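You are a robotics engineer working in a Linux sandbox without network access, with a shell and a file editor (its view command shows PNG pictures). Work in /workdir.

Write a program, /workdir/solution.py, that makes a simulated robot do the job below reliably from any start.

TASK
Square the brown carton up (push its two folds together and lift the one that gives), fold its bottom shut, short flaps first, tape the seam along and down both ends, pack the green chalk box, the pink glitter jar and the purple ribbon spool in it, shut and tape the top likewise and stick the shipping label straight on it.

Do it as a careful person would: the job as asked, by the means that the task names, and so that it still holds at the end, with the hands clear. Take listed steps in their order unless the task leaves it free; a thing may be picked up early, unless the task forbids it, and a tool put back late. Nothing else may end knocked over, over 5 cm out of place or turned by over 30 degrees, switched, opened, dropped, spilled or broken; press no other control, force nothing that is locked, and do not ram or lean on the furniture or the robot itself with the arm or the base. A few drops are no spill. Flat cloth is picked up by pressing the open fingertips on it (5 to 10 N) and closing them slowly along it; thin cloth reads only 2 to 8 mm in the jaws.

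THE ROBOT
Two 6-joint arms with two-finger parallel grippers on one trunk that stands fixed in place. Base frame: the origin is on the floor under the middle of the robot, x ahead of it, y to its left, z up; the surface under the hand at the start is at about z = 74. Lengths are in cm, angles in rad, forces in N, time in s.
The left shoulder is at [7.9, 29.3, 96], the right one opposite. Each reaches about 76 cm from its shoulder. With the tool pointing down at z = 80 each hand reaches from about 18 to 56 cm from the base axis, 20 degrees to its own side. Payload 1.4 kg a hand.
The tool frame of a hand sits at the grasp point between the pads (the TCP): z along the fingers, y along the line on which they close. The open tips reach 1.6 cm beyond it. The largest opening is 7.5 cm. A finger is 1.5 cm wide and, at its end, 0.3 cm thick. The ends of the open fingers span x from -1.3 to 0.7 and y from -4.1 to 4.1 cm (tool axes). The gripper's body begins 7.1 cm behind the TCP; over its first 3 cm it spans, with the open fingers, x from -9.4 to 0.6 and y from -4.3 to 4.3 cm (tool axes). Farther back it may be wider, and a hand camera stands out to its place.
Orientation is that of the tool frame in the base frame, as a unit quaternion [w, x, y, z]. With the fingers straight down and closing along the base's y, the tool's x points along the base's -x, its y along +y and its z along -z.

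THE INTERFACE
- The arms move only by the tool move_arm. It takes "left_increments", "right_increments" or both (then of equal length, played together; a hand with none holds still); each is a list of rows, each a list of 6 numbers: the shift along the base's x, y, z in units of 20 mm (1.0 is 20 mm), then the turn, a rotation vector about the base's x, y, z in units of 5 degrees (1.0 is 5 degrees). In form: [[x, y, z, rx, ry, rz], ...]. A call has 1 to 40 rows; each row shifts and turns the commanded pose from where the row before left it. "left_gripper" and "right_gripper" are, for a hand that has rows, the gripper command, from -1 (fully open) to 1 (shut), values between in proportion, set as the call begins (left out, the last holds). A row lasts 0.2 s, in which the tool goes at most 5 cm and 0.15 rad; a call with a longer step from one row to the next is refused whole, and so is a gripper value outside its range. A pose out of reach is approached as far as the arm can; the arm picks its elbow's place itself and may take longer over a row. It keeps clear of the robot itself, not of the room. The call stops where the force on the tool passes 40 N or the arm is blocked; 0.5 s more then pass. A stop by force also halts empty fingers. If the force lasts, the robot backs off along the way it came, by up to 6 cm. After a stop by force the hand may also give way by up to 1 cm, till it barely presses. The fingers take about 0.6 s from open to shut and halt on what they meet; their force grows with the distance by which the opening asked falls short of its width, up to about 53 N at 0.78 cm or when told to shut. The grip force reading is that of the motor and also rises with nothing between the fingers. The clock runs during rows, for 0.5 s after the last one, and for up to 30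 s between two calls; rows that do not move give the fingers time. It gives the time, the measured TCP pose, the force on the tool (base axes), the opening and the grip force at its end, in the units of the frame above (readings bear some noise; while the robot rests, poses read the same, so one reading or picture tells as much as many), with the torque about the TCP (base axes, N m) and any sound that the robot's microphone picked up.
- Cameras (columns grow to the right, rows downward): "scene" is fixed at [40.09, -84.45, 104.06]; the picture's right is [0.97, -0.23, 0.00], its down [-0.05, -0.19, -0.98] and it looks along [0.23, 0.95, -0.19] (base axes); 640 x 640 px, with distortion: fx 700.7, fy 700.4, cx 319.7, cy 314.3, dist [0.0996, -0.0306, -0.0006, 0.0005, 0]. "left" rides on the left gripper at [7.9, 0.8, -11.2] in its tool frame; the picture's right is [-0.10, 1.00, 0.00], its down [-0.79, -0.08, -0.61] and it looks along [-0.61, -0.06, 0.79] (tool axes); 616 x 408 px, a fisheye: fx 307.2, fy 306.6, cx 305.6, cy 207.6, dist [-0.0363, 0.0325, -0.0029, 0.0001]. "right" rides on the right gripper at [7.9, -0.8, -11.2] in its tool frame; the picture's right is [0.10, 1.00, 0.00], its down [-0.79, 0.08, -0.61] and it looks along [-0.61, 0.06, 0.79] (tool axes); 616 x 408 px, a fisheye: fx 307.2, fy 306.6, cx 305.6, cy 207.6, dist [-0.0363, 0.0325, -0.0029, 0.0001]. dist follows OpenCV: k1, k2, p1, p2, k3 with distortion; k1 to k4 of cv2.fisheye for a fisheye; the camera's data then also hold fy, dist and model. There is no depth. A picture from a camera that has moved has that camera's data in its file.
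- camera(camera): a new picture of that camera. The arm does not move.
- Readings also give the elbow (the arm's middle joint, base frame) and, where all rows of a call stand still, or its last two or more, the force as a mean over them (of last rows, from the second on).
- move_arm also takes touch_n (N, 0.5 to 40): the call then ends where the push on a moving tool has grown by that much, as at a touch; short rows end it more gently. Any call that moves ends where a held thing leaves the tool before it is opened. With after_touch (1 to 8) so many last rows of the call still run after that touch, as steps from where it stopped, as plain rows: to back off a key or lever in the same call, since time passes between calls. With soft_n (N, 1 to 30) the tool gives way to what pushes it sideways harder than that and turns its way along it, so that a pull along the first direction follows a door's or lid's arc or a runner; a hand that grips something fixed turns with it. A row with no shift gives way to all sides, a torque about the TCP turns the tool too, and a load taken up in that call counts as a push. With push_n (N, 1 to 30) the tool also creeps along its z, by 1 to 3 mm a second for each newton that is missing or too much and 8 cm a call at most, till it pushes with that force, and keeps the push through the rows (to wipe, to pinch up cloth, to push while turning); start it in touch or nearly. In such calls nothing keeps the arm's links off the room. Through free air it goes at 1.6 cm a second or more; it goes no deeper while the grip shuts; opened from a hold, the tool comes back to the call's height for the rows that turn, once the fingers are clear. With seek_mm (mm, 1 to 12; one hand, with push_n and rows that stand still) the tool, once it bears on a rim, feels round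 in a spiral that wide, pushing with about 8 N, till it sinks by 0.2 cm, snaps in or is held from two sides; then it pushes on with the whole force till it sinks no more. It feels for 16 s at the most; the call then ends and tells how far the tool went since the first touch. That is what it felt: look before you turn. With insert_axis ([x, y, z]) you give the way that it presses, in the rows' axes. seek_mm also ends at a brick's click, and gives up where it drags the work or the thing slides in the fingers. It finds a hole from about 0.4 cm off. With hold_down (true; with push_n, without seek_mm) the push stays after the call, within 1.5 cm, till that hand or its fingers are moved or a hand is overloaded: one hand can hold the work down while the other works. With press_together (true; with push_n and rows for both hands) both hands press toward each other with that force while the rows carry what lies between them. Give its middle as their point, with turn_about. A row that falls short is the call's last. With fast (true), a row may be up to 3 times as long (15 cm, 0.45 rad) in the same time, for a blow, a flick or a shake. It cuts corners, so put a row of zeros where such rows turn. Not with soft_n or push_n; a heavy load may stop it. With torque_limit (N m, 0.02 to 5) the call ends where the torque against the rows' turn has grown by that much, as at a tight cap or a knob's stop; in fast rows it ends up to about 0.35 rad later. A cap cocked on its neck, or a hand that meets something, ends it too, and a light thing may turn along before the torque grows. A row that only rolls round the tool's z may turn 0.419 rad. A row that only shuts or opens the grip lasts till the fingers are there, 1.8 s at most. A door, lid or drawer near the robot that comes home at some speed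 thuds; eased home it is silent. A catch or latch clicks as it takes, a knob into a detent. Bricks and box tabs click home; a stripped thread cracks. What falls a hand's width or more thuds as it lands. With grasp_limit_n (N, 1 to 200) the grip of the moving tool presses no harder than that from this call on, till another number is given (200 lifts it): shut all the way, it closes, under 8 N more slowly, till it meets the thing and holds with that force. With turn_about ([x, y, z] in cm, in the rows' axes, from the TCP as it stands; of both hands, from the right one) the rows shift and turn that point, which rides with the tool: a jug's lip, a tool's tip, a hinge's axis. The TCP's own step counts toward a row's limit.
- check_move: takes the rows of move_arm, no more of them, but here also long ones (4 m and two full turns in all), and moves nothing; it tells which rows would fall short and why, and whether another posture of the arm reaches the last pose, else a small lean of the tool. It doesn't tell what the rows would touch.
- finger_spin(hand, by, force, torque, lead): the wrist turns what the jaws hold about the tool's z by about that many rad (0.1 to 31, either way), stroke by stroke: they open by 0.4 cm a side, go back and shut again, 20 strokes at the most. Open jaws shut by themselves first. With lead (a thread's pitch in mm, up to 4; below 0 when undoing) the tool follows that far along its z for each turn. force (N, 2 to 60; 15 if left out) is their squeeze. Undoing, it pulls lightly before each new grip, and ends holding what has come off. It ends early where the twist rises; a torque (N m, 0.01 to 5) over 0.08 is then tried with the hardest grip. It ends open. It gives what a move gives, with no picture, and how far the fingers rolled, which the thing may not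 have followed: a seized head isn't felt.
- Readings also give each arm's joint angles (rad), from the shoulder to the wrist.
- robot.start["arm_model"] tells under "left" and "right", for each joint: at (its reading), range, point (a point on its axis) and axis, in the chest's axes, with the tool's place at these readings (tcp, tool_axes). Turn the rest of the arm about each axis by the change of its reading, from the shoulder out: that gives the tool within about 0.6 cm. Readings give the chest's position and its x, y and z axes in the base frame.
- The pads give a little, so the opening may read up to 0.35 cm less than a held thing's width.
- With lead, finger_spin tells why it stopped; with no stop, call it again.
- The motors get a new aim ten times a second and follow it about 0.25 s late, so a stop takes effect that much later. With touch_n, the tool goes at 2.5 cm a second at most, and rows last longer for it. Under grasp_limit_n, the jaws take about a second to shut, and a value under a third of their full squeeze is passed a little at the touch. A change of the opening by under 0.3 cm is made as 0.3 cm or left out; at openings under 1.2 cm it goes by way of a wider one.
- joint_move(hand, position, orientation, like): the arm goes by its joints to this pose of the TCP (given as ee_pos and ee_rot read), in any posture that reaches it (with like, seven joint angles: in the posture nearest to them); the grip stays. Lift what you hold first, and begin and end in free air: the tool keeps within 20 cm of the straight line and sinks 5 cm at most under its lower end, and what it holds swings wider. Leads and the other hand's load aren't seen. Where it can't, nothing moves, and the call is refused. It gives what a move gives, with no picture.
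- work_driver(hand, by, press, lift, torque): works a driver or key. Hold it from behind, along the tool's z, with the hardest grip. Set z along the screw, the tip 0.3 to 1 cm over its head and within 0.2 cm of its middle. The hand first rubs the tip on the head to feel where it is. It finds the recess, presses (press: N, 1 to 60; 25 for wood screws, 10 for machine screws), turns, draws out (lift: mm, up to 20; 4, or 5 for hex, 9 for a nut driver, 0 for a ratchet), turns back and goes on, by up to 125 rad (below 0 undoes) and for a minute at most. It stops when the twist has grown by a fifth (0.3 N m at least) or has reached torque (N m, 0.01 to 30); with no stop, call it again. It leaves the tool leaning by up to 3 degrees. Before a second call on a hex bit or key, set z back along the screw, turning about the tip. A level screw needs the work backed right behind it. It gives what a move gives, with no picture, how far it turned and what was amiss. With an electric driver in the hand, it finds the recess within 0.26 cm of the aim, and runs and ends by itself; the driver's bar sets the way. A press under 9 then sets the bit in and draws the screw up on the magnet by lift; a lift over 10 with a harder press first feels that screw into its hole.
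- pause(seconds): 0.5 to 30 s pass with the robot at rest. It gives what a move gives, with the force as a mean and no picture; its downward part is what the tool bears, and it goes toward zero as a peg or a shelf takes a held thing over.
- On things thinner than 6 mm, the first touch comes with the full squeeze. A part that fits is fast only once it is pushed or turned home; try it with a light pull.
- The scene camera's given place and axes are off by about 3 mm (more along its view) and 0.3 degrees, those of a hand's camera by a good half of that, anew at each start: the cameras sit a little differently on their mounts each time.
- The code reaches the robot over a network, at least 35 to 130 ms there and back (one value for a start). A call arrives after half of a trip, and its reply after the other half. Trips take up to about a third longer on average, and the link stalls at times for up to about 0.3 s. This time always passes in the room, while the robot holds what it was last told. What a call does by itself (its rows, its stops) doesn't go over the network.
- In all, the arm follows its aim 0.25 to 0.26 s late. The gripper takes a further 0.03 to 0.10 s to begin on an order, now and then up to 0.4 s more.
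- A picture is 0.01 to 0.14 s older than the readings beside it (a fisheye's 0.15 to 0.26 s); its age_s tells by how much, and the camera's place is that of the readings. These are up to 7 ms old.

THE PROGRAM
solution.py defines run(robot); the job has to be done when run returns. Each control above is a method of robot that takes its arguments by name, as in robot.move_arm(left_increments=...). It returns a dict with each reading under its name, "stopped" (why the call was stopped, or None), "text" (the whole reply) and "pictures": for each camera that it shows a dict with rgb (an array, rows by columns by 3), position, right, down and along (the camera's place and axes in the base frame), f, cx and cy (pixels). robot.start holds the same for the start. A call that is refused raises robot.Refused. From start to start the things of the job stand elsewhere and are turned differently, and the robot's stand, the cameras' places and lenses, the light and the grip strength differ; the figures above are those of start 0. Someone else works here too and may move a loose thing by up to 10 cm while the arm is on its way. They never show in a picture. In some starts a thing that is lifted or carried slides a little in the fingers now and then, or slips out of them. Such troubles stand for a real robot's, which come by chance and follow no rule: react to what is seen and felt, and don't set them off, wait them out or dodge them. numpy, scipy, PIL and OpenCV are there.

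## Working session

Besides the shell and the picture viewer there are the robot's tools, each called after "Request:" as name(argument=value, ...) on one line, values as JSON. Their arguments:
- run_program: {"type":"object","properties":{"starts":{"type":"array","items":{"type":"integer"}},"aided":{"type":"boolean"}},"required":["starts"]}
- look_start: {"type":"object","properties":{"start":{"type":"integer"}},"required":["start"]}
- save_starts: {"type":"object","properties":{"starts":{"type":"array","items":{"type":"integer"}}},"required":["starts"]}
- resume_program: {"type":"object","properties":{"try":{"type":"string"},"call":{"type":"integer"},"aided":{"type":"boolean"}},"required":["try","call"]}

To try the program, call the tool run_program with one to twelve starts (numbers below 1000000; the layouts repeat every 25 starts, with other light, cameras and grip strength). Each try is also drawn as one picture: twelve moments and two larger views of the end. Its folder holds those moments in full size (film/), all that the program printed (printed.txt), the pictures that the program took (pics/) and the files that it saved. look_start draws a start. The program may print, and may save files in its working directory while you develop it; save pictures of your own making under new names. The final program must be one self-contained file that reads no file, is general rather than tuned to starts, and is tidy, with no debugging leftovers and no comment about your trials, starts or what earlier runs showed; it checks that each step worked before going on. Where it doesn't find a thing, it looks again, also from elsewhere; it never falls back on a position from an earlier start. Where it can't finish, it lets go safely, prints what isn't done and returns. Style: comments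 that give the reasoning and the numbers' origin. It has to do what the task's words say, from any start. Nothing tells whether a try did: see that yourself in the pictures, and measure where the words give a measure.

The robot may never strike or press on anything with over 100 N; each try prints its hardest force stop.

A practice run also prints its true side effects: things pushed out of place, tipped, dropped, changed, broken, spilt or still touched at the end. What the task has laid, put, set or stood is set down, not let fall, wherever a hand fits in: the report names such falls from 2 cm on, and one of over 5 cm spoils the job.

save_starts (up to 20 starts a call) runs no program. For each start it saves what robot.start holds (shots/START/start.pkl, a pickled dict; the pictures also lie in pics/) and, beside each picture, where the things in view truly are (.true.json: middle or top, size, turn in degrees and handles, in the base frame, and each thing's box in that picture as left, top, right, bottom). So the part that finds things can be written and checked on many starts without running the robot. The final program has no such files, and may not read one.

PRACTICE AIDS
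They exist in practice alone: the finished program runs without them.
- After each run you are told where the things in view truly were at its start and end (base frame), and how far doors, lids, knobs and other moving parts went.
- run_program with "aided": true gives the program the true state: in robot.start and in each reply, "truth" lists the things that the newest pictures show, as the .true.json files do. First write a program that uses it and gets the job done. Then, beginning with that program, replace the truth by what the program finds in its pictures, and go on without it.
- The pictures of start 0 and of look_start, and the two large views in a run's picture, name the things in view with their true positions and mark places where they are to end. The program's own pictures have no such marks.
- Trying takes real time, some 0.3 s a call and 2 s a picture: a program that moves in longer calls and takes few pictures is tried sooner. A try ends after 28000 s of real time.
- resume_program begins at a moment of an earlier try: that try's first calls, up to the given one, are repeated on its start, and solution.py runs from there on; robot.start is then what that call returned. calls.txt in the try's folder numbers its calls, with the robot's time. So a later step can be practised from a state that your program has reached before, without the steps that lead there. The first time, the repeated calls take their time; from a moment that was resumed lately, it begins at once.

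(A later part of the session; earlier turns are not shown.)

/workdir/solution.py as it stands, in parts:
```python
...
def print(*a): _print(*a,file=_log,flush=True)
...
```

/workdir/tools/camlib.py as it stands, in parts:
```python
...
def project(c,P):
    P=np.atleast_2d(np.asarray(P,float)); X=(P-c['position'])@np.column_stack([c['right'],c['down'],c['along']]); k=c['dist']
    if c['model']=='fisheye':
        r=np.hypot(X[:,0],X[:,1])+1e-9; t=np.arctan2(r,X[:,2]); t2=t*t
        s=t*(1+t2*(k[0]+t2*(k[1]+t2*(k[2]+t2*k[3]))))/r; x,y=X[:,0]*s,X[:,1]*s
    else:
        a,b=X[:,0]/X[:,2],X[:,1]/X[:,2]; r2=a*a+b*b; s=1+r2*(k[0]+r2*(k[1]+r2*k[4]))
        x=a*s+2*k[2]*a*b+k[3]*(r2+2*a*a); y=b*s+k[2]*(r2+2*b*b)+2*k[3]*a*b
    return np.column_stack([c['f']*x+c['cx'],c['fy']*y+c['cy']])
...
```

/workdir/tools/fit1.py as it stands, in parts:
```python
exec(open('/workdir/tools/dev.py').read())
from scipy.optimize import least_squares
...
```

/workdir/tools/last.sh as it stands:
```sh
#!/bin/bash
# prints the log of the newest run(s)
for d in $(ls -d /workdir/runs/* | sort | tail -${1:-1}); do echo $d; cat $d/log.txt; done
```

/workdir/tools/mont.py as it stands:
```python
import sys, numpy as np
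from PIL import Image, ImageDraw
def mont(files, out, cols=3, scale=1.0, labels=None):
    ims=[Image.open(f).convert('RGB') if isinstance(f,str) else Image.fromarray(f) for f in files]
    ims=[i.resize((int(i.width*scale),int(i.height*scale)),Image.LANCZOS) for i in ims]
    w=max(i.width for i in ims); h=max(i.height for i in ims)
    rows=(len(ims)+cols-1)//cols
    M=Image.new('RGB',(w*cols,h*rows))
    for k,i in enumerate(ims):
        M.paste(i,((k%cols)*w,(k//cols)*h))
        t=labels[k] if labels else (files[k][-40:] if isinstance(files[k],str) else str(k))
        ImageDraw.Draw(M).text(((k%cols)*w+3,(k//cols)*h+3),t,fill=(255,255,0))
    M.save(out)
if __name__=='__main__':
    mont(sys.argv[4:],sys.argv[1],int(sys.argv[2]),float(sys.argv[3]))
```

```bash
cd /workdir; mkdir -p src; cat > src/00_head.py <<'E'
"""Square, tape, pack, seal and label a shipping carton with two soft arms."""
import cv2
import numpy as np
from scipy.ndimage import gaussian_filter, map_coordinates
from scipy.optimize import least_squares
from scipy.spatial.transform import Rotation

TABLE = 74.0  # height of the work top, cm
SIDES = {"left": 1, "right": -1}  # the sign of y on each arm's side


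class Trouble(Exception):
    """A step did not work and could not be made good."""


# ---------------------------------------------------------------- geometry

def vec(*values):
    return np.array(values, float)


X, Y, Z = np.eye(3)
DOWN = np.diag([-1.0, 1.0, -1.0])  # fingers down, closing along the base's y


def unit(v):
    v = np.asarray(v, float)
    return v / np.linalg.norm(v)


def exp(v):
    """Rotation matrix of a rotation vector (rad)."""
    return cv2.Rodrigues(np.asarray(v, float).copy())[0]


def log(R):
    return Rotation.from_matrix(R).as_rotvec()


def rot(axis, degrees):
    return exp(unit(axis) * np.radians(degrees))


def sind(degrees):
    return np.sin(np.radians(degrees))


def cosd(degrees):
    return np.cos(np.radians(degrees))


def heading(v):
    return np.degrees(np.arctan2(v[1], v[0]))


def wrap(degrees, period=360.0):
    return (degrees + period / 2) % period - period / 2


def axes(z, x=None, y=None):
    """Tool orientation with the fingers along z, and x (or y) as near as can be to the one given."""
    z = unit(z)
    if x is not None:
        x = unit(x - z * (x @ z))
        return np.column_stack([x, np.cross(z, x), z])
    y = unit(y - z * (y @ z))
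    return np.column_stack([np.cross(y, z), y, z])


class Pose:
    """A frame: origin p and axes R (columns). a @ b chains frames; a(points) maps points."""

    def __init__(self, p=(0, 0, 0), R=np.eye(3)):
        self.p, self.R = np.array(p, float), np.array(R, float)

    def __matmul__(self, other):
        return Pose(self(other.p), self.R @ other.R)

    def __call__(self, points):
        return np.asarray(points, float) @ self.R.T + self.p

    def __add__(self, shift):
        return Pose(self.p + shift, self.R)

    def inv(self):
        return Pose(-self.R.T @ self.p, self.R.T)

    def turned(self, R, about):
        return Pose(about + R @ (self.p - about), R @ self.R)

    def toward(self, other, t):
        return Pose(self.p + t * (other.p - self.p), exp(t * log(other.R @ self.R.T)) @ self.R)


TIP = vec(-0.1, 0, 1.6)  # middle of the shut fingertips in the tool frame


def tip_at(point, R, tip=TIP):
    """The tool pose that has its fingertips (or another point of it) at point."""
    return Pose(point - R @ tip, R)


def flat(x, y, yaw, z=TABLE):
    return Pose((x, y, z), rot(Z, yaw))
E
cat > src/10_arm.py <<'E'


# ---------------------------------------------------------------- the arms
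# Link lengths and joint ranges are those of robot.start["arm_model"], reduced to
# the six joints that move: turret, shoulder, elbow, wrist pitch, wrist swing, roll.

UPPER, FORE, FORE_BEND = 26.4, np.hypot(24.5, 6.0), np.arctan2(6.0, 24.5)
WRIST, HAND, HAND_SIDE = 7.4, 16.63, 4.4
LOW = vec(-2.583, -1.536, 0.035, -1.536, 0.035, -2.059)
HIGH = vec(3.019, 2.059, 3.054, 1.536, 3.107, 2.059)
AHEAD = np.array([[0, 0, 1.0], [0, 1, 0], [-1, 0, 0]])  # the tool with a straight wrist
# The servos act as springs (N m/rad: force reading against lag) with dry friction
# (N m: lag at rest times stiffness). Both are fed forward.
STIFFNESS = vec(80, 80, 80, 10, 10, 10)
FRICTION = vec(0.33, 1.05, 0.8, 0.105, 0.095, 0.07)
# Beyond the encoders the links bend (rad per N m) and have a little play (rad).
BENDING = np.radians([0.1, 0.11, 0.06, 0.45, 0.45, 0.45])
PLAY = np.radians([0.16, 0.04, 0.04, 0.03, 0.07, 0.0])
CAMERA = vec(7.9, 0, -11.2)  # about where a hand's camera sits in the tool frame


def inverse(side, pose):
    """Joint angles for a tool pose, and how far (rad) they are from any limit (< 0: no reach)."""
    g, R = SIDES[side], pose.R
    w = pose.p - HAND * R[:, 2] - HAND_SIDE * R[:, 0] - (6, 30 * g, 96)
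    turret = np.arctan2(w[1], w[0])
    c, s = np.cos(turret), np.sin(turret)
    M = np.array([[c, s, 0], [-s, c, 0], [0, 0, 1]]) @ R @ AHEAD.T
    swing, roll = np.arcsin(np.clip(M[1, 0], -1, 1)), np.arctan2(-M[1, 2], M[1, 1])
    pitch = (np.arctan2(-M[2, 0], M[0, 0]) + np.pi / 2) % (2 * np.pi) - np.pi / 2
    r, h = np.hypot(w[0], w[1]) - 2 - WRIST * np.cos(pitch), w[2] + WRIST * np.sin(pitch)
    span = np.hypot(r, h)
    bend = np.arccos(np.clip((span ** 2 - UPPER ** 2 - FORE ** 2) / (2 * UPPER * FORE), -1, 1))
    shoulder = np.arctan2(r, h) - np.arctan2(FORE * np.sin(bend), UPPER + FORE * np.cos(bend))
    elbow = bend + FORE_BEND
    q = vec(-g * turret, shoulder, elbow, pitch + np.pi / 2 - shoulder - elbow,
            np.pi / 2 + g * swing, -g * roll)
    return q, min((q - LOW).min(), (HIGH - q).min(), (UPPER + FORE - span) / 10)


def chain(side, q):
    """The tool pose, and a point on each joint's axis and its direction."""
    g = SIDES[side]
    out, across = vec(np.cos(q[0]), -g * np.sin(q[0]), 0), vec(g * np.sin(q[0]), np.cos(q[0]), 0)
    base = vec(6, 30 * g, 96)
    shoulder = base + 2 * out
    elbow = shoulder + UPPER * (np.sin(q[1]) * out + np.cos(q[1]) * Z)
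    lean = q[1] + q[2] - FORE_BEND
    wrist = elbow + FORE * (np.sin(lean) * out + np.cos(lean) * Z)
    lean = q[1] + q[2] + q[3]
    ahead = np.sin(lean) * out + np.cos(lean) * Z
    up = np.cross(ahead, across)
    hub = wrist + WRIST * ahead
    z = np.sin(q[4]) * ahead - g * np.cos(q[4]) * across
    y0 = np.cross(up, z)
    x, y = -np.cos(q[5]) * up - g * np.sin(q[5]) * y0, np.cos(q[5]) * y0 - g * np.sin(q[5]) * up
    pose = Pose(hub + HAND * z + HAND_SIDE * x, np.column_stack([x, y, z]))
    return (pose, np.array([base, shoulder, elbow, wrist, hub, hub]),
            np.array([-g * Z, across, across, across, g * up, -g * z]))


def forward(side, q):
    return chain(side, q)[0]


def torques(side, q, force, point):
    """Joint torques (N m) of a force (N, base axes) at a point of the tool (tool frame)."""
    pose, points, directions = chain(side, q)
    return (np.cross(pose(point) - points, force) * directions).sum(1) / 100


def own_weight(side, q):
    """Joint torques of the arm's own weight; rough masses, as they only scale BENDING."""
    pose, points, directions = chain(side, q)
    places = [points[1:3].mean(0), points[2:4].mean(0), points[3:5].mean(0), points[4],
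              points[4] + 7 * pose.R[:, 2]]
    total = np.zeros(6)
    for carried_by, mass, place in zip((2, 3, 4, 4, 6), (1.4, 1.0, 0.45, 0.35, 0.75), places):
        moment = (np.cross(place - points, -9.81 * mass * Z) * directions).sum(1) / 100
        total[:carried_by] += moment[:carried_by]
    return total


class Arm:
    """One arm: what it is told, where it is meant to be, and how its readings err."""

    def __init__(self, side):
        self.side = side
        self.error = np.zeros(15)  # joint zeros (rad), hand mount (cm, rad), arm's foot (cm)
        self.told = None  # the robot's commanded pose
        self.aim = None  # where the tool is truly meant to be
        self.read = None  # joint readings at the last reply
        self.way = np.zeros(6)  # way in which each joint last went, -1 to 1
        self.trim = np.zeros(6)  # what settling has added to the joint commands
        self.weight, self.weight_at = 0.0, np.zeros(3)  # N, and its place in the tool frame
        self.push, self.push_at = np.zeros(3), TIP  # force that the tool is to exert

    def load(self, q, push):
        return (torques(self.side, q, -self.weight * Z, self.weight_at)
                - torques(self.side, q, push, self.push_at))

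    def flex(self, q, push):
        return BENDING * (own_weight(self.side, q) + self.load(q, push)) - PLAY * self.way

    def true_pose(self, q, flex, error=None):
        e = self.error if error is None else error
        return forward(self.side, q + e[:6] + flex) @ Pose(e[6:9], exp(e[9:12])) + e[12:]

    def where(self):
        return self.true_pose(self.read, self.flex(self.read, self.push))

    def joints(self, pose, push=None):
        """The readings at which the tool is truly at pose, and their margin to the limits."""
        e = self.error
        q, margin = inverse(self.side, (pose + -e[12:]) @ Pose(e[6:9], exp(e[9:12])).inv())
        reach = margin if q[2] < FORE_BEND + 0.6 else 1.0
        q = q - e[:6] - self.flex(q, self.push if push is None else push)
        return q, min(reach, (q - LOW).min(), (HIGH - q).min())

    def command(self, q, push):
        """Joint commands that hold the readings q against friction and load."""
        return q + self.trim + (FRICTION * self.way - self.load(q, push)) / STIFFNESS


class Rig:
    """Moves both arms in true coordinates."""

    def __init__(self, robot):
        self.robot = robot
        self.arms = {side: Arm(side) for side in SIDES}
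        self.take(robot.start)
        for side, arm in self.arms.items():
            arm.told, arm.aim = self.reading(side), arm.where()

    def reading(self, side):
        w, x, y, z = self.reply[side + "_ee_rot"]
        return Pose(self.reply[side + "_ee_pos"], Rotation.from_quat([x, y, z, w]).as_matrix())

    def take(self, reply):
        self.reply = reply
        for side, arm in self.arms.items():
            arm.read = inverse(side, self.reading(side))[0]

    def where(self, side):
        return self.arms[side].where()

    def aim(self, side):
        return self.arms[side].aim

    def gap(self, side):
        return self.reply[side + "_finger_gap"]

    def margin(self, side, pose):
        return self.arms[side].joints(pose)[1]

    def play(self, paths, gaps=None, pushes=None, rest=0, **options):
        """Runs paths (side -> a pose for each row). gaps: jaw openings, cm. pushes: forces that
        the tools are to exert by the last row. Returns None, or why the robot stopped short."""
        count = max(len(path) for path in paths.values())
        told = {}
        for side, path in paths.items():
            arm = self.arms[side]
            first, last = arm.push, np.asarray((pushes or {}).get(side, arm.push), float)
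            before, told[side] = arm.joints(arm.aim)[0], []
            for k in range(count + rest):
                push = first + (last - first) * min(1, (k + 1) / count)
                q = arm.joints(path[min(k, len(path) - 1)], push)[0]
                arm.way = np.clip(arm.way + (q - before) / 0.002, -1, 1)
                before = q
                told[side].append(forward(side, np.clip(arm.command(q, push), LOW + 0.015, HIGH - 0.015)))
            arm.aim, arm.push = path[-1], last
        return self.send(told, gaps, **options)

    def send(self, told, gaps=None, **options):
        rows = {side: [] for side in told}
        for poses in zip(*told.values()):
            steps = {}
            for side, pose in zip(told, poses):
                arm = self.arms[side]
                steps[side] = np.r_[pose.p - arm.told.p, log(pose.R @ arm.told.R.T)]
                arm.told = pose
            # A row may go 5 cm and 0.15 rad at most; longer ones are split.
            parts = max(int(max(np.linalg.norm(s[:3]) / 4.9, np.linalg.norm(s[3:]) / 0.148)) + 1
                        for s in steps.values())
            for side, step in steps.items():
                rows[side] += [(np.r_[step[:3] / 2, np.degrees(step[3:]) / 5] / parts).tolist()] * parts
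        for first in range(0, len(rows[side]), 40):
            call = dict(options)
            for side in told:
                call[side + "_increments"] = rows[side][first:first + 40]
                if gaps and gaps.get(side) is not None:
                    call[side + "_gripper"] = float(np.clip(1 - 2 * gaps[side] / 7.5, -1, 1))
            self.take(self.robot.move_arm(**call))
            why = self.reply["stopped"] or " ".join(
                str(text) for name, text in self.reply.items() if "out of reach" in name)
            if why:
                # The robot has moved its commanded pose back to the tool.
                for side in told:
                    arm = self.arms[side]
                    arm.told, arm.trim, arm.way = self.reading(side), np.zeros(6), np.zeros(6)
                    arm.aim = arm.where()
                return why
        return None

    def line(self, side, *poses, speed=2.0, spin=0.1, start=None):
        """Straight path through poses, at speed cm and spin rad a row."""
        path, a = [], start or self.aim(side)
        for b in poses:
            n = int(np.ceil(max(np.linalg.norm(b.p - a.p) / speed, np.linalg.norm(log(b.R @ a.R.T)) / spin, 1)))
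            path += [a.toward(b, k / n) for k in range(1, n + 1)]
            a = b
        return path

    def swing(self, side, pose, speed=3.5, spin=0.13, start=None):
        """Path on which the joints turn evenly: it never leaves their ranges."""
        a, b = inverse(side, start or self.aim(side))[0], inverse(side, pose)[0]
        fine = [forward(side, a + (b - a) * t) for t in np.linspace(0, 1, 9)]
        n = 8 * max(max(np.linalg.norm(v.p - u.p) / speed, np.linalg.norm(log(v.R @ u.R.T)) / spin)
                    for u, v in zip(fine, fine[1:]))
        n = max(1, int(np.ceil(n)))
        return [forward(side, a + (b - a) * k / n) for k in range(1, n)] + [pose]

    def go(self, side, *poses, speed=2.0, spin=0.1, gap=None, push=None, **options):
        return self.play({side: self.line(side, *poses, speed=speed, spin=spin)}, {side: gap},
                         None if push is None else {side: push}, **options)

    def shift(self, side, by, **options):
        return self.go(side, self.aim(side) + np.asarray(by, float), **options)

    def grip(self, side, gap, **options):
        return self.play({side: [self.aim(side)]}, {side: gap}, rest=2, **options)

    def lag(self, side, point=TIP):
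        """How far a point of the tool is from where it is meant to be."""
        return self.where(side)(point) - self.aim(side)(point)

    def settle(self, *sides, within=0.12, point=TIP, tries=3):
        """In free air: trims the joint commands till the tools are where they are meant to be."""
        for _ in range(tries):
            told = {}
            for side in sides:
                if np.linalg.norm(self.lag(side, point)) > within:
                    arm = self.arms[side]
                    q = arm.joints(arm.aim)[0]
                    miss = q - arm.read
                    way = np.where(np.abs(miss) > 0.0015, np.sign(miss), arm.way)
                    # A joint that must go on is told to go farther; one that must turn back
                    # has its friction fed the other way, and keeps half of what it overshot.
                    arm.trim += np.where(np.abs(miss) > 0.0015, np.where(way * arm.way > 0, 1.0, 0.3), 0) * miss
                    arm.way = way
                    told[side] = [forward(side, np.clip(arm.command(q, arm.push), LOW + 0.015, HIGH - 0.015))] * 2
            if not told:
                break
            self.send(told)

    def look(self, name):
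        """A picture, with a hand camera's place made good by the arm's calibration."""
        picture = self.robot.camera(camera=name)["pictures"][name]
        return View(picture, self.arms.get(name), self.reading(name) if name in SIDES else None)
E
cat > src/20_view.py <<'E'


# ---------------------------------------------------------------- pictures

class View:
    """A picture and its camera: projection both ways."""

    def __init__(self, picture, arm=None, reading=None):
        self.rgb = np.asarray(picture["rgb"])[..., :3]
        self.focal = vec(picture["f"], picture.get("fy", picture["f"]))
        self.centre = vec(picture["cx"], picture["cy"])
        self.dist = np.array(picture.get("dist", np.zeros(5)), float)
        self.fisheye = picture.get("model") == "fisheye"
        self.pose = Pose(picture["position"], np.column_stack([picture[k] for k in ("right", "down", "along")]))
        self.arm = arm
        if arm is not None:
            self.mount = reading.inv() @ self.pose
            self.q, self.flex = arm.read, arm.flex(arm.read, arm.push)
            self.pose = self.placed(arm.error)

    def placed(self, error):
        return self.arm.true_pose(self.q, self.flex, error) @ self.mount

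    def project(self, points, pose=None):
        pose = pose or self.pose
        local, k = (np.atleast_2d(points) - pose.p) @ pose.R, self.dist
        if self.fisheye:
            r = np.hypot(local[:, 0], local[:, 1]) + 1e-9
            t = np.minimum(np.arctan2(r, local[:, 2]), 1.6)
            xy = local[:, :2] * (t * np.polyval([k[3], k[2], k[1], k[0], 1], t * t) / r)[:, None]
        else:
            xy = np.clip(local[:, :2] / np.maximum(local[:, 2:], 1e-3), -1.2, 1.2)
            a, b = xy.T
            r2 = a * a + b * b
            xy = xy * np.polyval([k[4], k[1], k[0], 1], r2)[:, None] + np.column_stack(
                [2 * k[2] * a * b + k[3] * (r2 + 2 * a * a), k[2] * (r2 + 2 * b * b) + 2 * k[3] * a * b])
        return xy * self.focal + self.centre

    def rays(self, pixels):
        xy, k = (np.atleast_2d(pixels) - self.centre) / self.focal, self.dist
        if self.fisheye:
            t = r = np.hypot(xy[:, 0], xy[:, 1]) + 1e-9
            for _ in range(8):
                t = r / np.polyval([k[3], k[2], k[1], k[0], 1], t * t)
            local = np.column_stack([xy * (np.sin(t) / r)[:, None], np.cos(t)])
        else:
            xy = cv2.undistortPoints(xy[:, None], np.eye(3), k)[:, 0]
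            local = np.column_stack([xy, np.ones(len(xy))])
        return local / np.linalg.norm(local, axis=1)[:, None] @ self.pose.R.T

    def on_level(self, pixels, z):
        rays = self.rays(pixels)
        return self.pose.p + rays * ((z - self.pose.p[2]) / rays[:, 2])[:, None]

    def edges(self, channel, points, outward, along, reach, least):
        """For points on a model's edges: the pixel within reach px where channel drops most
        on the way out, the edge's normal in the picture, and whether the drop is over least."""
        pixels = self.project(points)
        tangent = self.project(points + 0.1 * along) - pixels
        normal = tangent[:, ::-1] * (1, -1) / (np.linalg.norm(tangent, axis=1)[:, None] + 1e-9)
        normal *= np.sign(((self.project(points + 0.1 * outward) - pixels) * normal).sum(1))[:, None]
        t = np.arange(-reach - 2, reach + 2.01, 0.5)
        track = pixels[:, None] + normal[:, None] * t[None, :, None]
        values = map_coordinates(channel, [track[..., 1], track[..., 0]], order=1, cval=np.nan)
        drop = np.nan_to_num(values[:, :-4] - values[:, 4:])
        i, rows = np.clip(drop.argmax(1), 1, drop.shape[1] - 2), np.arange(len(points))
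        a, b, c = drop[rows, i - 1], drop[rows, i], drop[rows, i + 1]
        offset = t[i + 2] + 0.5 * np.clip((a - c) / (2 * (a - 2 * b + c) - 1e-9), -1, 1)
        return pixels + normal * offset[:, None], normal, b > least

    def brown(self):
        """Red less blue: high on card, about nil on the grey table and on the card's dark edges."""
        rgb = self.rgb.astype(np.float32)
        return gaussian_filter(rgb[..., 0] - rgb[..., 2], 0.7)


def sample_edges(segments, spacing=0.7):
    """(start, end, outward) segments as points with their outward and along directions."""
    points, outward, along = [], [], []
    for a, b, out in segments:
        a, b = np.asarray(a, float), np.asarray(b, float)
        for t in np.linspace(0, 1, int(np.linalg.norm(b - a) / spacing) + 2):
            points.append(a + t * (b - a))
            outward.append(out)
            along.append(unit(b - a))
    return np.array(points), np.array(outward, float), np.array(along)
E
cat > src/30_calib.py <<'E'


# ---------------------------------------------------------------- the flat carton
# Frame: origin on the table under its middle, x from the raised fold (where the long wall
# lies on top) to the low fold, y along the folds. Sizes are fitted to its outline in pictures.

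def flat_outline(slots):
    """Edges of the flat carton's upper face, which slopes from 1.25 cm to 0.76 at the low fold."""
    segments = [((-17, -4.5, 1.25), (-17, 4.5, 1.25), -X), ((17, -4.2, 0.76), (17, 4.2, 0.76), X)]
    for g in (1, -1):
        segments += [((-16.2, 12.12 * g, 1.25), (2.2, 12.12 * g, 1.25), g * Y),
                     ((3.8, 11.8 * g, 1.23), (16.1, 11.8 * g, 0.79), g * Y),
                     ((-16.67, 5.6 * g, 1.25), (-16.67, 11.6 * g, 1.25), -X),
                     ((16.62, 5.4 * g, 0.77), (16.62, 11.3 * g, 0.77), X)]
        if slots:
            segments += [((2.65, 5.8 * g, 1.25), (2.65, 11.2 * g, 1.25), X),
                         ((3.28, 5.8 * g, 1.24), (3.28, 11.2 * g, 1.24), -X)]
    return sample_edges(segments)


def match_flat(view, carton):
    """Finds the flat carton's outline in one picture, letting the camera move freely about the
    tool. Returns model points, their pixels and the edges' normals, or None."""
    channel, first = view.brown(), view.pose
    pivot, move = first(vec(0, 0, 13)), np.zeros(6)

    def moved(m):
        return first.turned(exp(m[3:]), pivot) + m[:3]

    for reach in (35, 20, 10, 4, 2.5, 2):
        points, outward, along = flat_outline(reach < 5)
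        view.pose = moved(move)
        pixels, normals, ok = view.edges(channel, carton(points), outward @ carton.R.T, along @ carton.R.T, reach, 12)
        view.pose = first
        if ok.sum() < 40:
            return None
        points, pixels, normals = points[ok], pixels[ok], normals[ok]

        def misses(m):
            off = ((view.project(carton(points), moved(m)) - pixels) * normals).sum(1)
            return np.r_[off, m[:3] * 0.3, m[3:] * 3]

        move = least_squares(misses, move, loss="cauchy", f_scale=max(0.5, reach / 5), max_nfev=12).x
    close = np.abs(misses(move)[:-6]) < 1.0
    return (points[close], pixels[close], normals[close]) if close.sum() > 90 else None


def calibrate(rig, carton, matches):
    """Fits both arms' errors and the carton's place to all pictures of it at once."""
    # How far each unknown is expected to be off: joint zeros, hand mount, the arm's foot;
    # then the fixed camera (3 mm and 0.3 degrees by its data sheet).
    arm_spread = np.r_[np.radians([1, 1.5, 1.5, 3, 2, 2]), [0.3] * 3, np.radians([0.5] * 3), [0.25] * 3]
    spread = np.r_[arm_spread, arm_spread, [0.3] * 3, np.radians([0.3] * 3)]

    def misses(u):
        e, place, out = u[:36] * spread, flat(*u[36:]), [u[:36] * 2.5]
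        for view, (points, pixels, normals) in matches:
            if view.arm is None:
                pose = view.pose @ Pose(e[30:33], exp(e[33:]))
            else:
                pose = view.placed(e[:15] if view.arm.side == "left" else e[15:30])
            out.append(((view.project(place(points), pose) - pixels) * normals).sum(1) * 0.5)
        return np.concatenate(out)

    u = np.r_[rig.arms["left"].error, rig.arms["right"].error, np.zeros(6)] / spread
    u = least_squares(misses, np.r_[u, carton.p[:2], heading(carton.R[:, 0])], max_nfev=10).x
    for side, error in zip(SIDES, (u[:30] * spread[:30]).reshape(2, 15)):
        arm = rig.arms[side]
        q = arm.joints(arm.aim)[0]
        arm.error = error
        arm.aim = arm.true_pose(q, arm.flex(q, arm.push))
    return flat(*u[36:]), np.median(np.abs(misses(u)[36:])) * 2


PARK = {side: Pose((27, 52 * g, 99), rot(Y, -20) @ DOWN) for side, g in SIDES.items()}
GAZE = unit((-0.42, 0, 0.9))  # a line of sight (tool axes) that passes clear over the fingers


def survey_poses(rig, side, target, count):
    """Poses that look at target with the joints as differently set as can be."""
    random, found = np.random.default_rng(1), []
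    for _ in range(6000):
        ray = unit(vec(random.uniform(-0.5, 0.9), random.uniform(-0.9, 0.9), -1))
        eye = target - ray * random.uniform(27, 42)
        R = axes(ray, x=rot(Z, random.uniform(-110, 110)) @ -X) @ axes(GAZE, x=X).T
        pose = tip_at(eye, R, CAMERA)
        hand = pose([(0, 0, 2), (-10, 0, -6), CAMERA])
        if hand[:, 0].min() < 23 or hand[:, 0].max() > 58 or hand[:, 2].min() < 86:
            continue
        q, margin = inverse(side, pose)
        if margin > 0.15:
            found.append((q, pose))
        if len(found) == 150:
            break
    chosen = found[:1]
    while 0 < len(chosen) < min(count, len(found)):
        chosen.append(max(found, key=lambda a: min(np.linalg.norm((a[0] - b[0]) * (2, 1, 1, 1, 1, 0.6)) for b in chosen)))
    order, q = [], rig.arms[side].read
    while chosen:
        q, pose = chosen.pop(int(np.argmin([np.abs(a[0] - q).max() for a in chosen])))
        order.append(pose)
    return order


def survey(rig, carton):
    matches = []
    scene = rig.look("scene")
    rig.play({side: rig.swing(side, PARK[side]) for side in SIDES})
    scene = rig.look("scene")
    match = match_flat(scene, carton)
    if match:
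        matches.append((scene, match))
    for side in ("right", "left"):
        for pose in survey_poses(rig, side, carton.p, 8):
            path = rig.swing(side, pose)
            if min(p(TIP)[2] for p in path) < 84:
                continue
            rig.play({side: path}, rest=2)
            view = rig.look(side)
            match = match_flat(view, carton)
            if match:
                matches.append((view, match))
        rig.play({side: rig.swing(side, PARK[side])})
    carton, miss = calibrate(rig, carton, matches)
    note("calibrated", len(matches), miss, carton.p, heading(carton.R[:, 0]), [np.r_[np.degrees(a.error[:6]), a.error[6:9], a.error[12:]] for a in rig.arms.values()])
    return carton
E
cat > src/dev.py <<'E'


# ======================= development hooks (not in the final program)
import pickle, base64, time
np.set_printoptions(precision=2, suppress=True, linewidth=200)
_log = open('log.txt', 'w')
def note(*a): print(*[round(float(x), 2) if isinstance(x, (float, np.floating)) else x for x in a], file=_log, flush=True)
f1 = lambda v: ' '.join('%.1f' % x for x in v)
f0 = lambda v: '(' + ' '.join('%d' % round(x) for x in v) + ')'
class Counted:
    def __init__(s, robot, n=0): s.r = robot; s.n = n; s.start = robot.start; s.Refused = robot.Refused; s.truth = {}; s.see(robot.start)
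    def see(s, r):
        if r.get('truth'): s.truth = {t['name'].replace('brown carton ', ''): t for t in r['truth']}
    def __getattr__(s, k):
        f = getattr(s.r, k)
        def g(**kw):
            r = f(**kw); s.n += 1; s.see(r); return r
        return g
VERBOSE = [0]
_send = Rig.send
def _send2(self, told, gaps=None, **o):
    why = _send(self, told, gaps, **o)
    if why: note('  STOP', self.robot.n, why[:140])
    snd = [str(v) for k, v in self.reply.items() if 'sound' in k or 'hear' in k]
    if snd: note('  SOUND', self.robot.n, snd)
    if VERBOSE[0]: st(self, '', *told)
    return why
Rig.send = _send2
_play = Rig.play
def _play2(self, paths, *a, **o):
    for s, P in paths.items():
        q, m = min((self.arms[s].joints(p) for p in P), key=lambda x: x[1])
        if m < 0.01: note('  !! margin', self.robot.n, s, m, q)
    return _play(self, paths, *a, **o)
Rig.play = _play2
def st(rig, tag='', *sides):
    for s in sides or SIDES:
        w = rig.where(s)
        note(f'#{rig.robot.n} {tag} {s[0]} tip', f1(w(TIP)), 'lag', f1(rig.lag(s)), f0(np.degrees(log(w.R @ rig.aim(s).R.T))), 'F', f0(rig.reply[s + '_wrist_force']), 'g', rig.gap(s))
def angles(rig, cam=None, tag=''):
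    if cam: rig.look(cam)
    T = rig.robot.truth; t = T.get('brown carton')
    note(f'  #{rig.robot.n} {tag}', ' '.join(sorted(k[0] + {'w': 'W', 'b': 'B', 't': 'T'}[k.split()[1][0]] + '=%.3g' % v['now'] for k, v in T.items() if 'now' in v and len(k.split()) > 1 and k.split()[1][0] in 'wbt')), t and (t['centre'], t['yaw'], t['tilt']))
def checkpoint(name, rig, **state):
    robot, reply = rig.robot, rig.reply; rig.robot = None; rig.reply = {k: v for k, v in reply.items() if k != 'pictures'}
    pickle.dump((robot.n, _plain((rig, state))), open(f'ckpt_{name}.pkl', 'wb')); rig.robot, rig.reply = robot, reply
    note('CKPT', name, robot.n, reply['clock'])
def _plain(o):
    if type(o).__module__ not in ('builtins', 'numpy') and hasattr(o, '__dict__'): return ('__obj__', type(o).__name__, _plain(o.__dict__))
    if isinstance(o, dict): return {k: _plain(v) for k, v in o.items()}
    if isinstance(o, (list, tuple)): return type(o)(_plain(v) for v in o)
    return o
def _rich(o):
    if isinstance(o, tuple) and len(o) == 3 and isinstance(o[0], str) and o[0] == '__obj__':
        x = object.__new__(globals()[o[1]]); x.__dict__.update(_rich(o[2])); return x
    if isinstance(o, dict): return {k: _rich(v) for k, v in o.items()}
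    if isinstance(o, (list, tuple)): return type(o)(_rich(v) for v in o)
    return o
def restore(robot):
    n, o = pickle.loads(base64.b64decode(CKPT)); rig, state = _rich(o)
    rig.robot = Counted(robot, n); return rig, state
def true_flat(rig):
    t = rig.robot.truth['back wall']; u = unit(vec(*t['centre'][:2], 0) - vec(*t['pivot'][:2], 0))
    return flat(*(vec(*t['pivot']) + 17 * u)[:2], heading(u))
E
cat > build.py <<'E'
#!/usr/bin/env python3
"""build.py [exp file] [run folder:checkpoint name]  -> solution.py (dev build)"""
import sys,glob,base64,pickle,os
os.chdir('/workdir')
exp=sys.argv[1] if len(sys.argv)>1 else 'exp.py'
s=''.join(open(f).read() for f in sorted(glob.glob('src/[0-9]*.py')))+open('src/dev.py').read()
ck='None'
if len(sys.argv)>2:
    run,name=sys.argv[2].split(':'); d=glob.glob(f'runs/{run}*')[0]; raw=open(f'{d}/ckpt_{name}.pkl','rb').read()
    ck=repr(base64.b64encode(raw).decode()); print('resume',os.path.basename(d),'call',pickle.loads(raw)[0])
s+=f'CKPT={ck}\n'+open(exp).read()
compile(s,'solution.py','exec'); open('solution.py','w').write(s)
E
chmod +x build.py
cat > tools/dev.py <<'E'
import os,sys,glob,pickle,json
sys.path.insert(0,'/workdir/tools')
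_c=os.getcwd(); os.chdir('/tmp')
for _f in sorted(glob.glob('/workdir/src/[0-9]*.py'))+['/workdir/src/dev.py']: exec(compile(open(_f).read(),_f,'exec'))
os.chdir(_c); _log=sys.stdout
import camlib as cl
from mont import mont
E
cat > exp.py <<'E'
def run(robot):
    rig=Rig(Counted(robot)); rig.look('scene')
    c0=true_flat(rig); note(c0.p,heading(c0.R[:,0]))
    carton=survey(rig,c0)
    checkpoint('cal',rig,carton=carton)
    for side,y in (('right',-42),('left',-2)):
      for x,R in ((38,DOWN),(52,rot(Y,-15)@rot(X,-40*SIDES[side])@DOWN)):
        rig.play({side:rig.swing(side,tip_at(vec(x,y,82),R))},{side:0}); st(rig,'swing',side)
        rig.go(side,tip_at(vec(x,y,76),R)); st(rig,'line',side); rig.settle(side); st(rig,'settled',side)
        rig.go(side,tip_at(vec(x,y,72.8),R),speed=0.4); st(rig,'table',side)
        rig.go(side,tip_at(vec(x,y,84),R))
      rig.play({side:rig.swing(side,PARK[side])})
E
python3 - <<'E'
exec(open('/workdir/tools/dev.py').read())
r=np.random.default_rng(0)
for s in SIDES:
    for k in range(3):
        q=LOW+(HIGH-LOW)*r.uniform(.35,.65,6); q[1]=abs(q[1]); p=forward(s,q); 
        J=np.array([(forward(s,q+1e-6*np.eye(6)[i])(TIP)-p(TIP))/1e-6/100 for i in range(6)])
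        print(np.abs(inverse(s,p)[0]-q).max(), np.abs(J@vec(1,2,3)-torques(s,q,vec(1,2,3),TIP)).max())
print(forward('right',vec(0.562, 0.305, 1.567, 1.285, 1.581, 0.555)).p, own_weight('left',vec(0.562, 0.305, 1.567, 1.285, 1.581, 0.555)))
E
./build.py
```

```text
6.661338147750939e-16 8.957004304921412e-07
4.440892098500626e-16 3.9926047068483683e-07
2.220446049250313e-16 3.688627785436438e-07
1.1102230246251565e-15 9.35004267788031e-07
4.440892098500626e-16 3.2406236827320356e-07
1.1102230246251565e-15 9.894100059248956e-07
[ 31.08 -11.67  95.65] [ 0.    7.57  5.04 -0.02 -0.01  0.  ]
```

Request:
run_program(starts=[8], aided=true)

```text
start 8: the program ran to its end; ended at 117 s after 67 calls; force stops 0; side effects: none; picture: runs/013_start8/film.png
truly, at the start (base frame, cm): brown carton middle [47.0, -15.0, 74.2], turned -90.0 degrees; green chalk box middle [43.2, 24.5, 75.2], turned 86.0 degrees; brown carton inside top [42.5, -15.0, 81.3], turned -90.0 degrees; pink glitter jar middle [36.2, 15.4, 75.8], turned -156.0 degrees; purple ribbon spool middle [64.9, 1.5, 75.4], turned -24.0 degrees; shipping label middle [58.8, 12.5, 81.5], turned -90.0 degrees; brown carton left bottom flap middle [38.8, -12.0, 74.8], turned to 0.0 degrees (shut 90.0, open 0.0); brown carton front bottom flap middle [38.4, -15.0, 74.2], turned to 0.0 degrees (shut 90.0, open 0.0); brown carton left wall middle [47.0, -12.0, 74.8], turned to 2.0 degrees (shut 90.0, open 0.0); brown carton back bottom flap middle [38.4, -29.0, 75.1], turned to 0.0 degrees (shut 90.0, open 0.0); brown carton back wall middle [47.0, -29.0, 75.1], turned to 178.0 degrees (shut 90.0, open 0.0); brown carton left top flap middle [55.2, -12.0, 74.8], turned to 0.0 degrees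 (shut 90.0, open 0.0); label feeder middle [62.1, 12.5, 77.7], turned -90.0 degrees; brown carton front top flap middle [55.6, -15.0, 74.2], turned to 0.0 degrees (shut 90.0, open 0.0); brown carton back top flap middle [55.6, -29.0, 75.1], turned to 0.0 degrees (shut 90.0, open 0.0)
truly, at the end (base frame, cm): green chalk box middle [43.2, 24.5, 75.2], turned 86.0 degrees; brown carton inside top [42.5, -15.0, 81.3], turned -90.0 degrees; pink glitter jar middle [36.2, 15.4, 75.8], turned -156.0 degrees; purple ribbon spool middle [64.9, 1.5, 75.4], turned -24.0 degrees; shipping label middle [58.8, 12.5, 81.5], turned -90.0 degrees; brown carton right bottom flap middle [38.8, -32.0, 74.4], turned to -0.0 degrees (shut 90.0, open 0.0); brown carton back bottom flap middle [38.4, -29.0, 75.1], turned to 0.0 degrees (shut 90.0, open 0.0); blue tape gun middle [51.9, -55.1, 76.9], turned 10.0 degrees; brown carton right wall middle [47.0, -32.0, 74.4], turned to 2.0 degrees (shut 90.0, open 0.0); brown carton back wall middle [47.0, -29.0, 75.1], turned to 178.0 degrees (shut 90.0, open 0.0); brown carton back top flap middle [55.6, -29.0, 75.1], turned to 0.0 degrees (shut 90.0, open 0.0)
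truly, parts that move: brown carton left bottom flap turns from 90 (shut) to 0 (open) degrees: 0 at the start, 0 to 0 on the way, 0 at the end; brown carton front bottom flap turns from 90 (shut) to 0 (open) degrees: 0 at the start, 0 to 0 on the way, 0 at the end; brown carton left wall turns from 90 (shut) to 0 (open) degrees: 2 at the start, 2 to 2 on the way, 2 at the end; brown carton back bottom flap turns from 90 (shut) to 0 (open) degrees: 0 at the start, 0 to 0 on the way, 0 at the end; brown carton back wall turns from 90 (shut) to 0 (open) degrees: 178 at the start, 178 to 178 on the way, 178 at the end; brown carton left top flap turns from 90 (shut) to 0 (open) degrees: 0 at the start, 0 to 0 on the way, 0 at the end; brown carton front top flap turns from 90 (shut) to 0 (open) degrees: 0 at the start, 0 to 0 on the way, 0 at the end; brown carton back top flap turns from 90 (shut) to 0 (open) degrees: 0 at the start, 0 to 0 on the way, 0 at the end
```

```bash
cd /workdir
tools/last.sh
```

```text
/workdir/runs/013_start8
[ 47. -22.  74.] 90.0
calibrated 16 0.43 [ 47.77 -22.45  74.  ] 89.16 [array([ 0.76, -1.54,  0.15, -5.1 , -0.04, -0.61,  0.36,  0.37, -0.3 , -0.24, -0.04, -0.01]), array([ 0.09, -1.41, -0.41, -1.09,  2.41,  4.24, -0.38,  0.07,  0.11,  0.13,  0.06, -0.25])]
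CKPT cal 38 65.4
#39 swing r tip 38.6 -42.1 82.3 lag 0.6 -0.1 0.3 (0 -1 0) F (-3 1 2) g 0.0
#40 line r tip 37.9 -41.9 76.1 lag -0.1 0.1 0.1 (0 0 0) F (2 -2 2) g 0.0
#43 settled r tip 38.2 -42.0 76.0 lag 0.2 -0.0 0.0 (0 0 0) F (-4 1 -1) g 0.0
#44 table r tip 38.2 -42.0 73.8 lag 0.2 0.0 1.0 (0 -1 0) F (-3 1 9) g 0.0
  !! margin 45 right -0.13 [-0.47  1.41  0.24  1.67  0.81 -0.71]
#46 swing r tip 54.8 -43.3 81.5 lag 2.8 -1.3 -0.5 (-4 -7 0) F (-4 2 2) g 0.0
  !! margin 46 right -0.0 [-0.48  1.36  0.42  1.54  0.81 -0.71]
#47 line r tip 51.9 -41.8 75.7 lag -0.1 0.2 -0.3 (0 0 0) F (0 0 1) g 0.0
#49 settled r tip 52.0 -42.1 76.0 lag -0.0 -0.1 0.0 (0 0 0) F (0 0 0) g 0.0
#50 table r tip 51.9 -41.9 74.8 lag -0.1 0.1 2.0 (1 1 0) F (3 -2 7) g 0.0
  !! margin 50 right -0.17 [-0.48  1.37  0.24  1.71  0.81 -0.71]
  !! margin 51 right -0.07 [-0.52  1.19  0.49  1.6   0.86 -0.73]
#53 swing l tip 38.0 -2.1 82.1 lag -0.0 -0.1 0.1 (0 0 0) F (-2 2 0) g 0.0
#54 line l tip 37.8 -2.1 76.0 lag -0.2 -0.1 -0.0 (0 0 0) F (1 -1 2) g 0.0
#57 settled l tip 38.4 -1.8 75.7 lag 0.4 0.2 -0.3 (0 0 1) F (2 -2 -2) g 0.0
#58 table l tip 38.2 -2.0 74.2 lag 0.2 -0.0 1.4 (0 0 0) F (-1 2 7) g 0.0
#60 swing l tip 52.1 -1.7 81.9 lag 0.1 0.3 -0.1 (0 0 0) F (-1 -1 0) g 0.0
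#61 line l tip 52.2 -1.8 76.0 lag 0.2 0.2 -0.0 (0 0 0) F (-2 1 2) g 0.0
#64 settled l tip 51.8 -2.2 76.0 lag -0.2 -0.2 -0.0 (0 0 0) F (-2 1 -1) g 0.0
#65 table l tip 52.6 -2.6 74.6 lag 0.6 -0.6 1.8 (-1 -1 -1) F (-7 2 6) g 0.0
```

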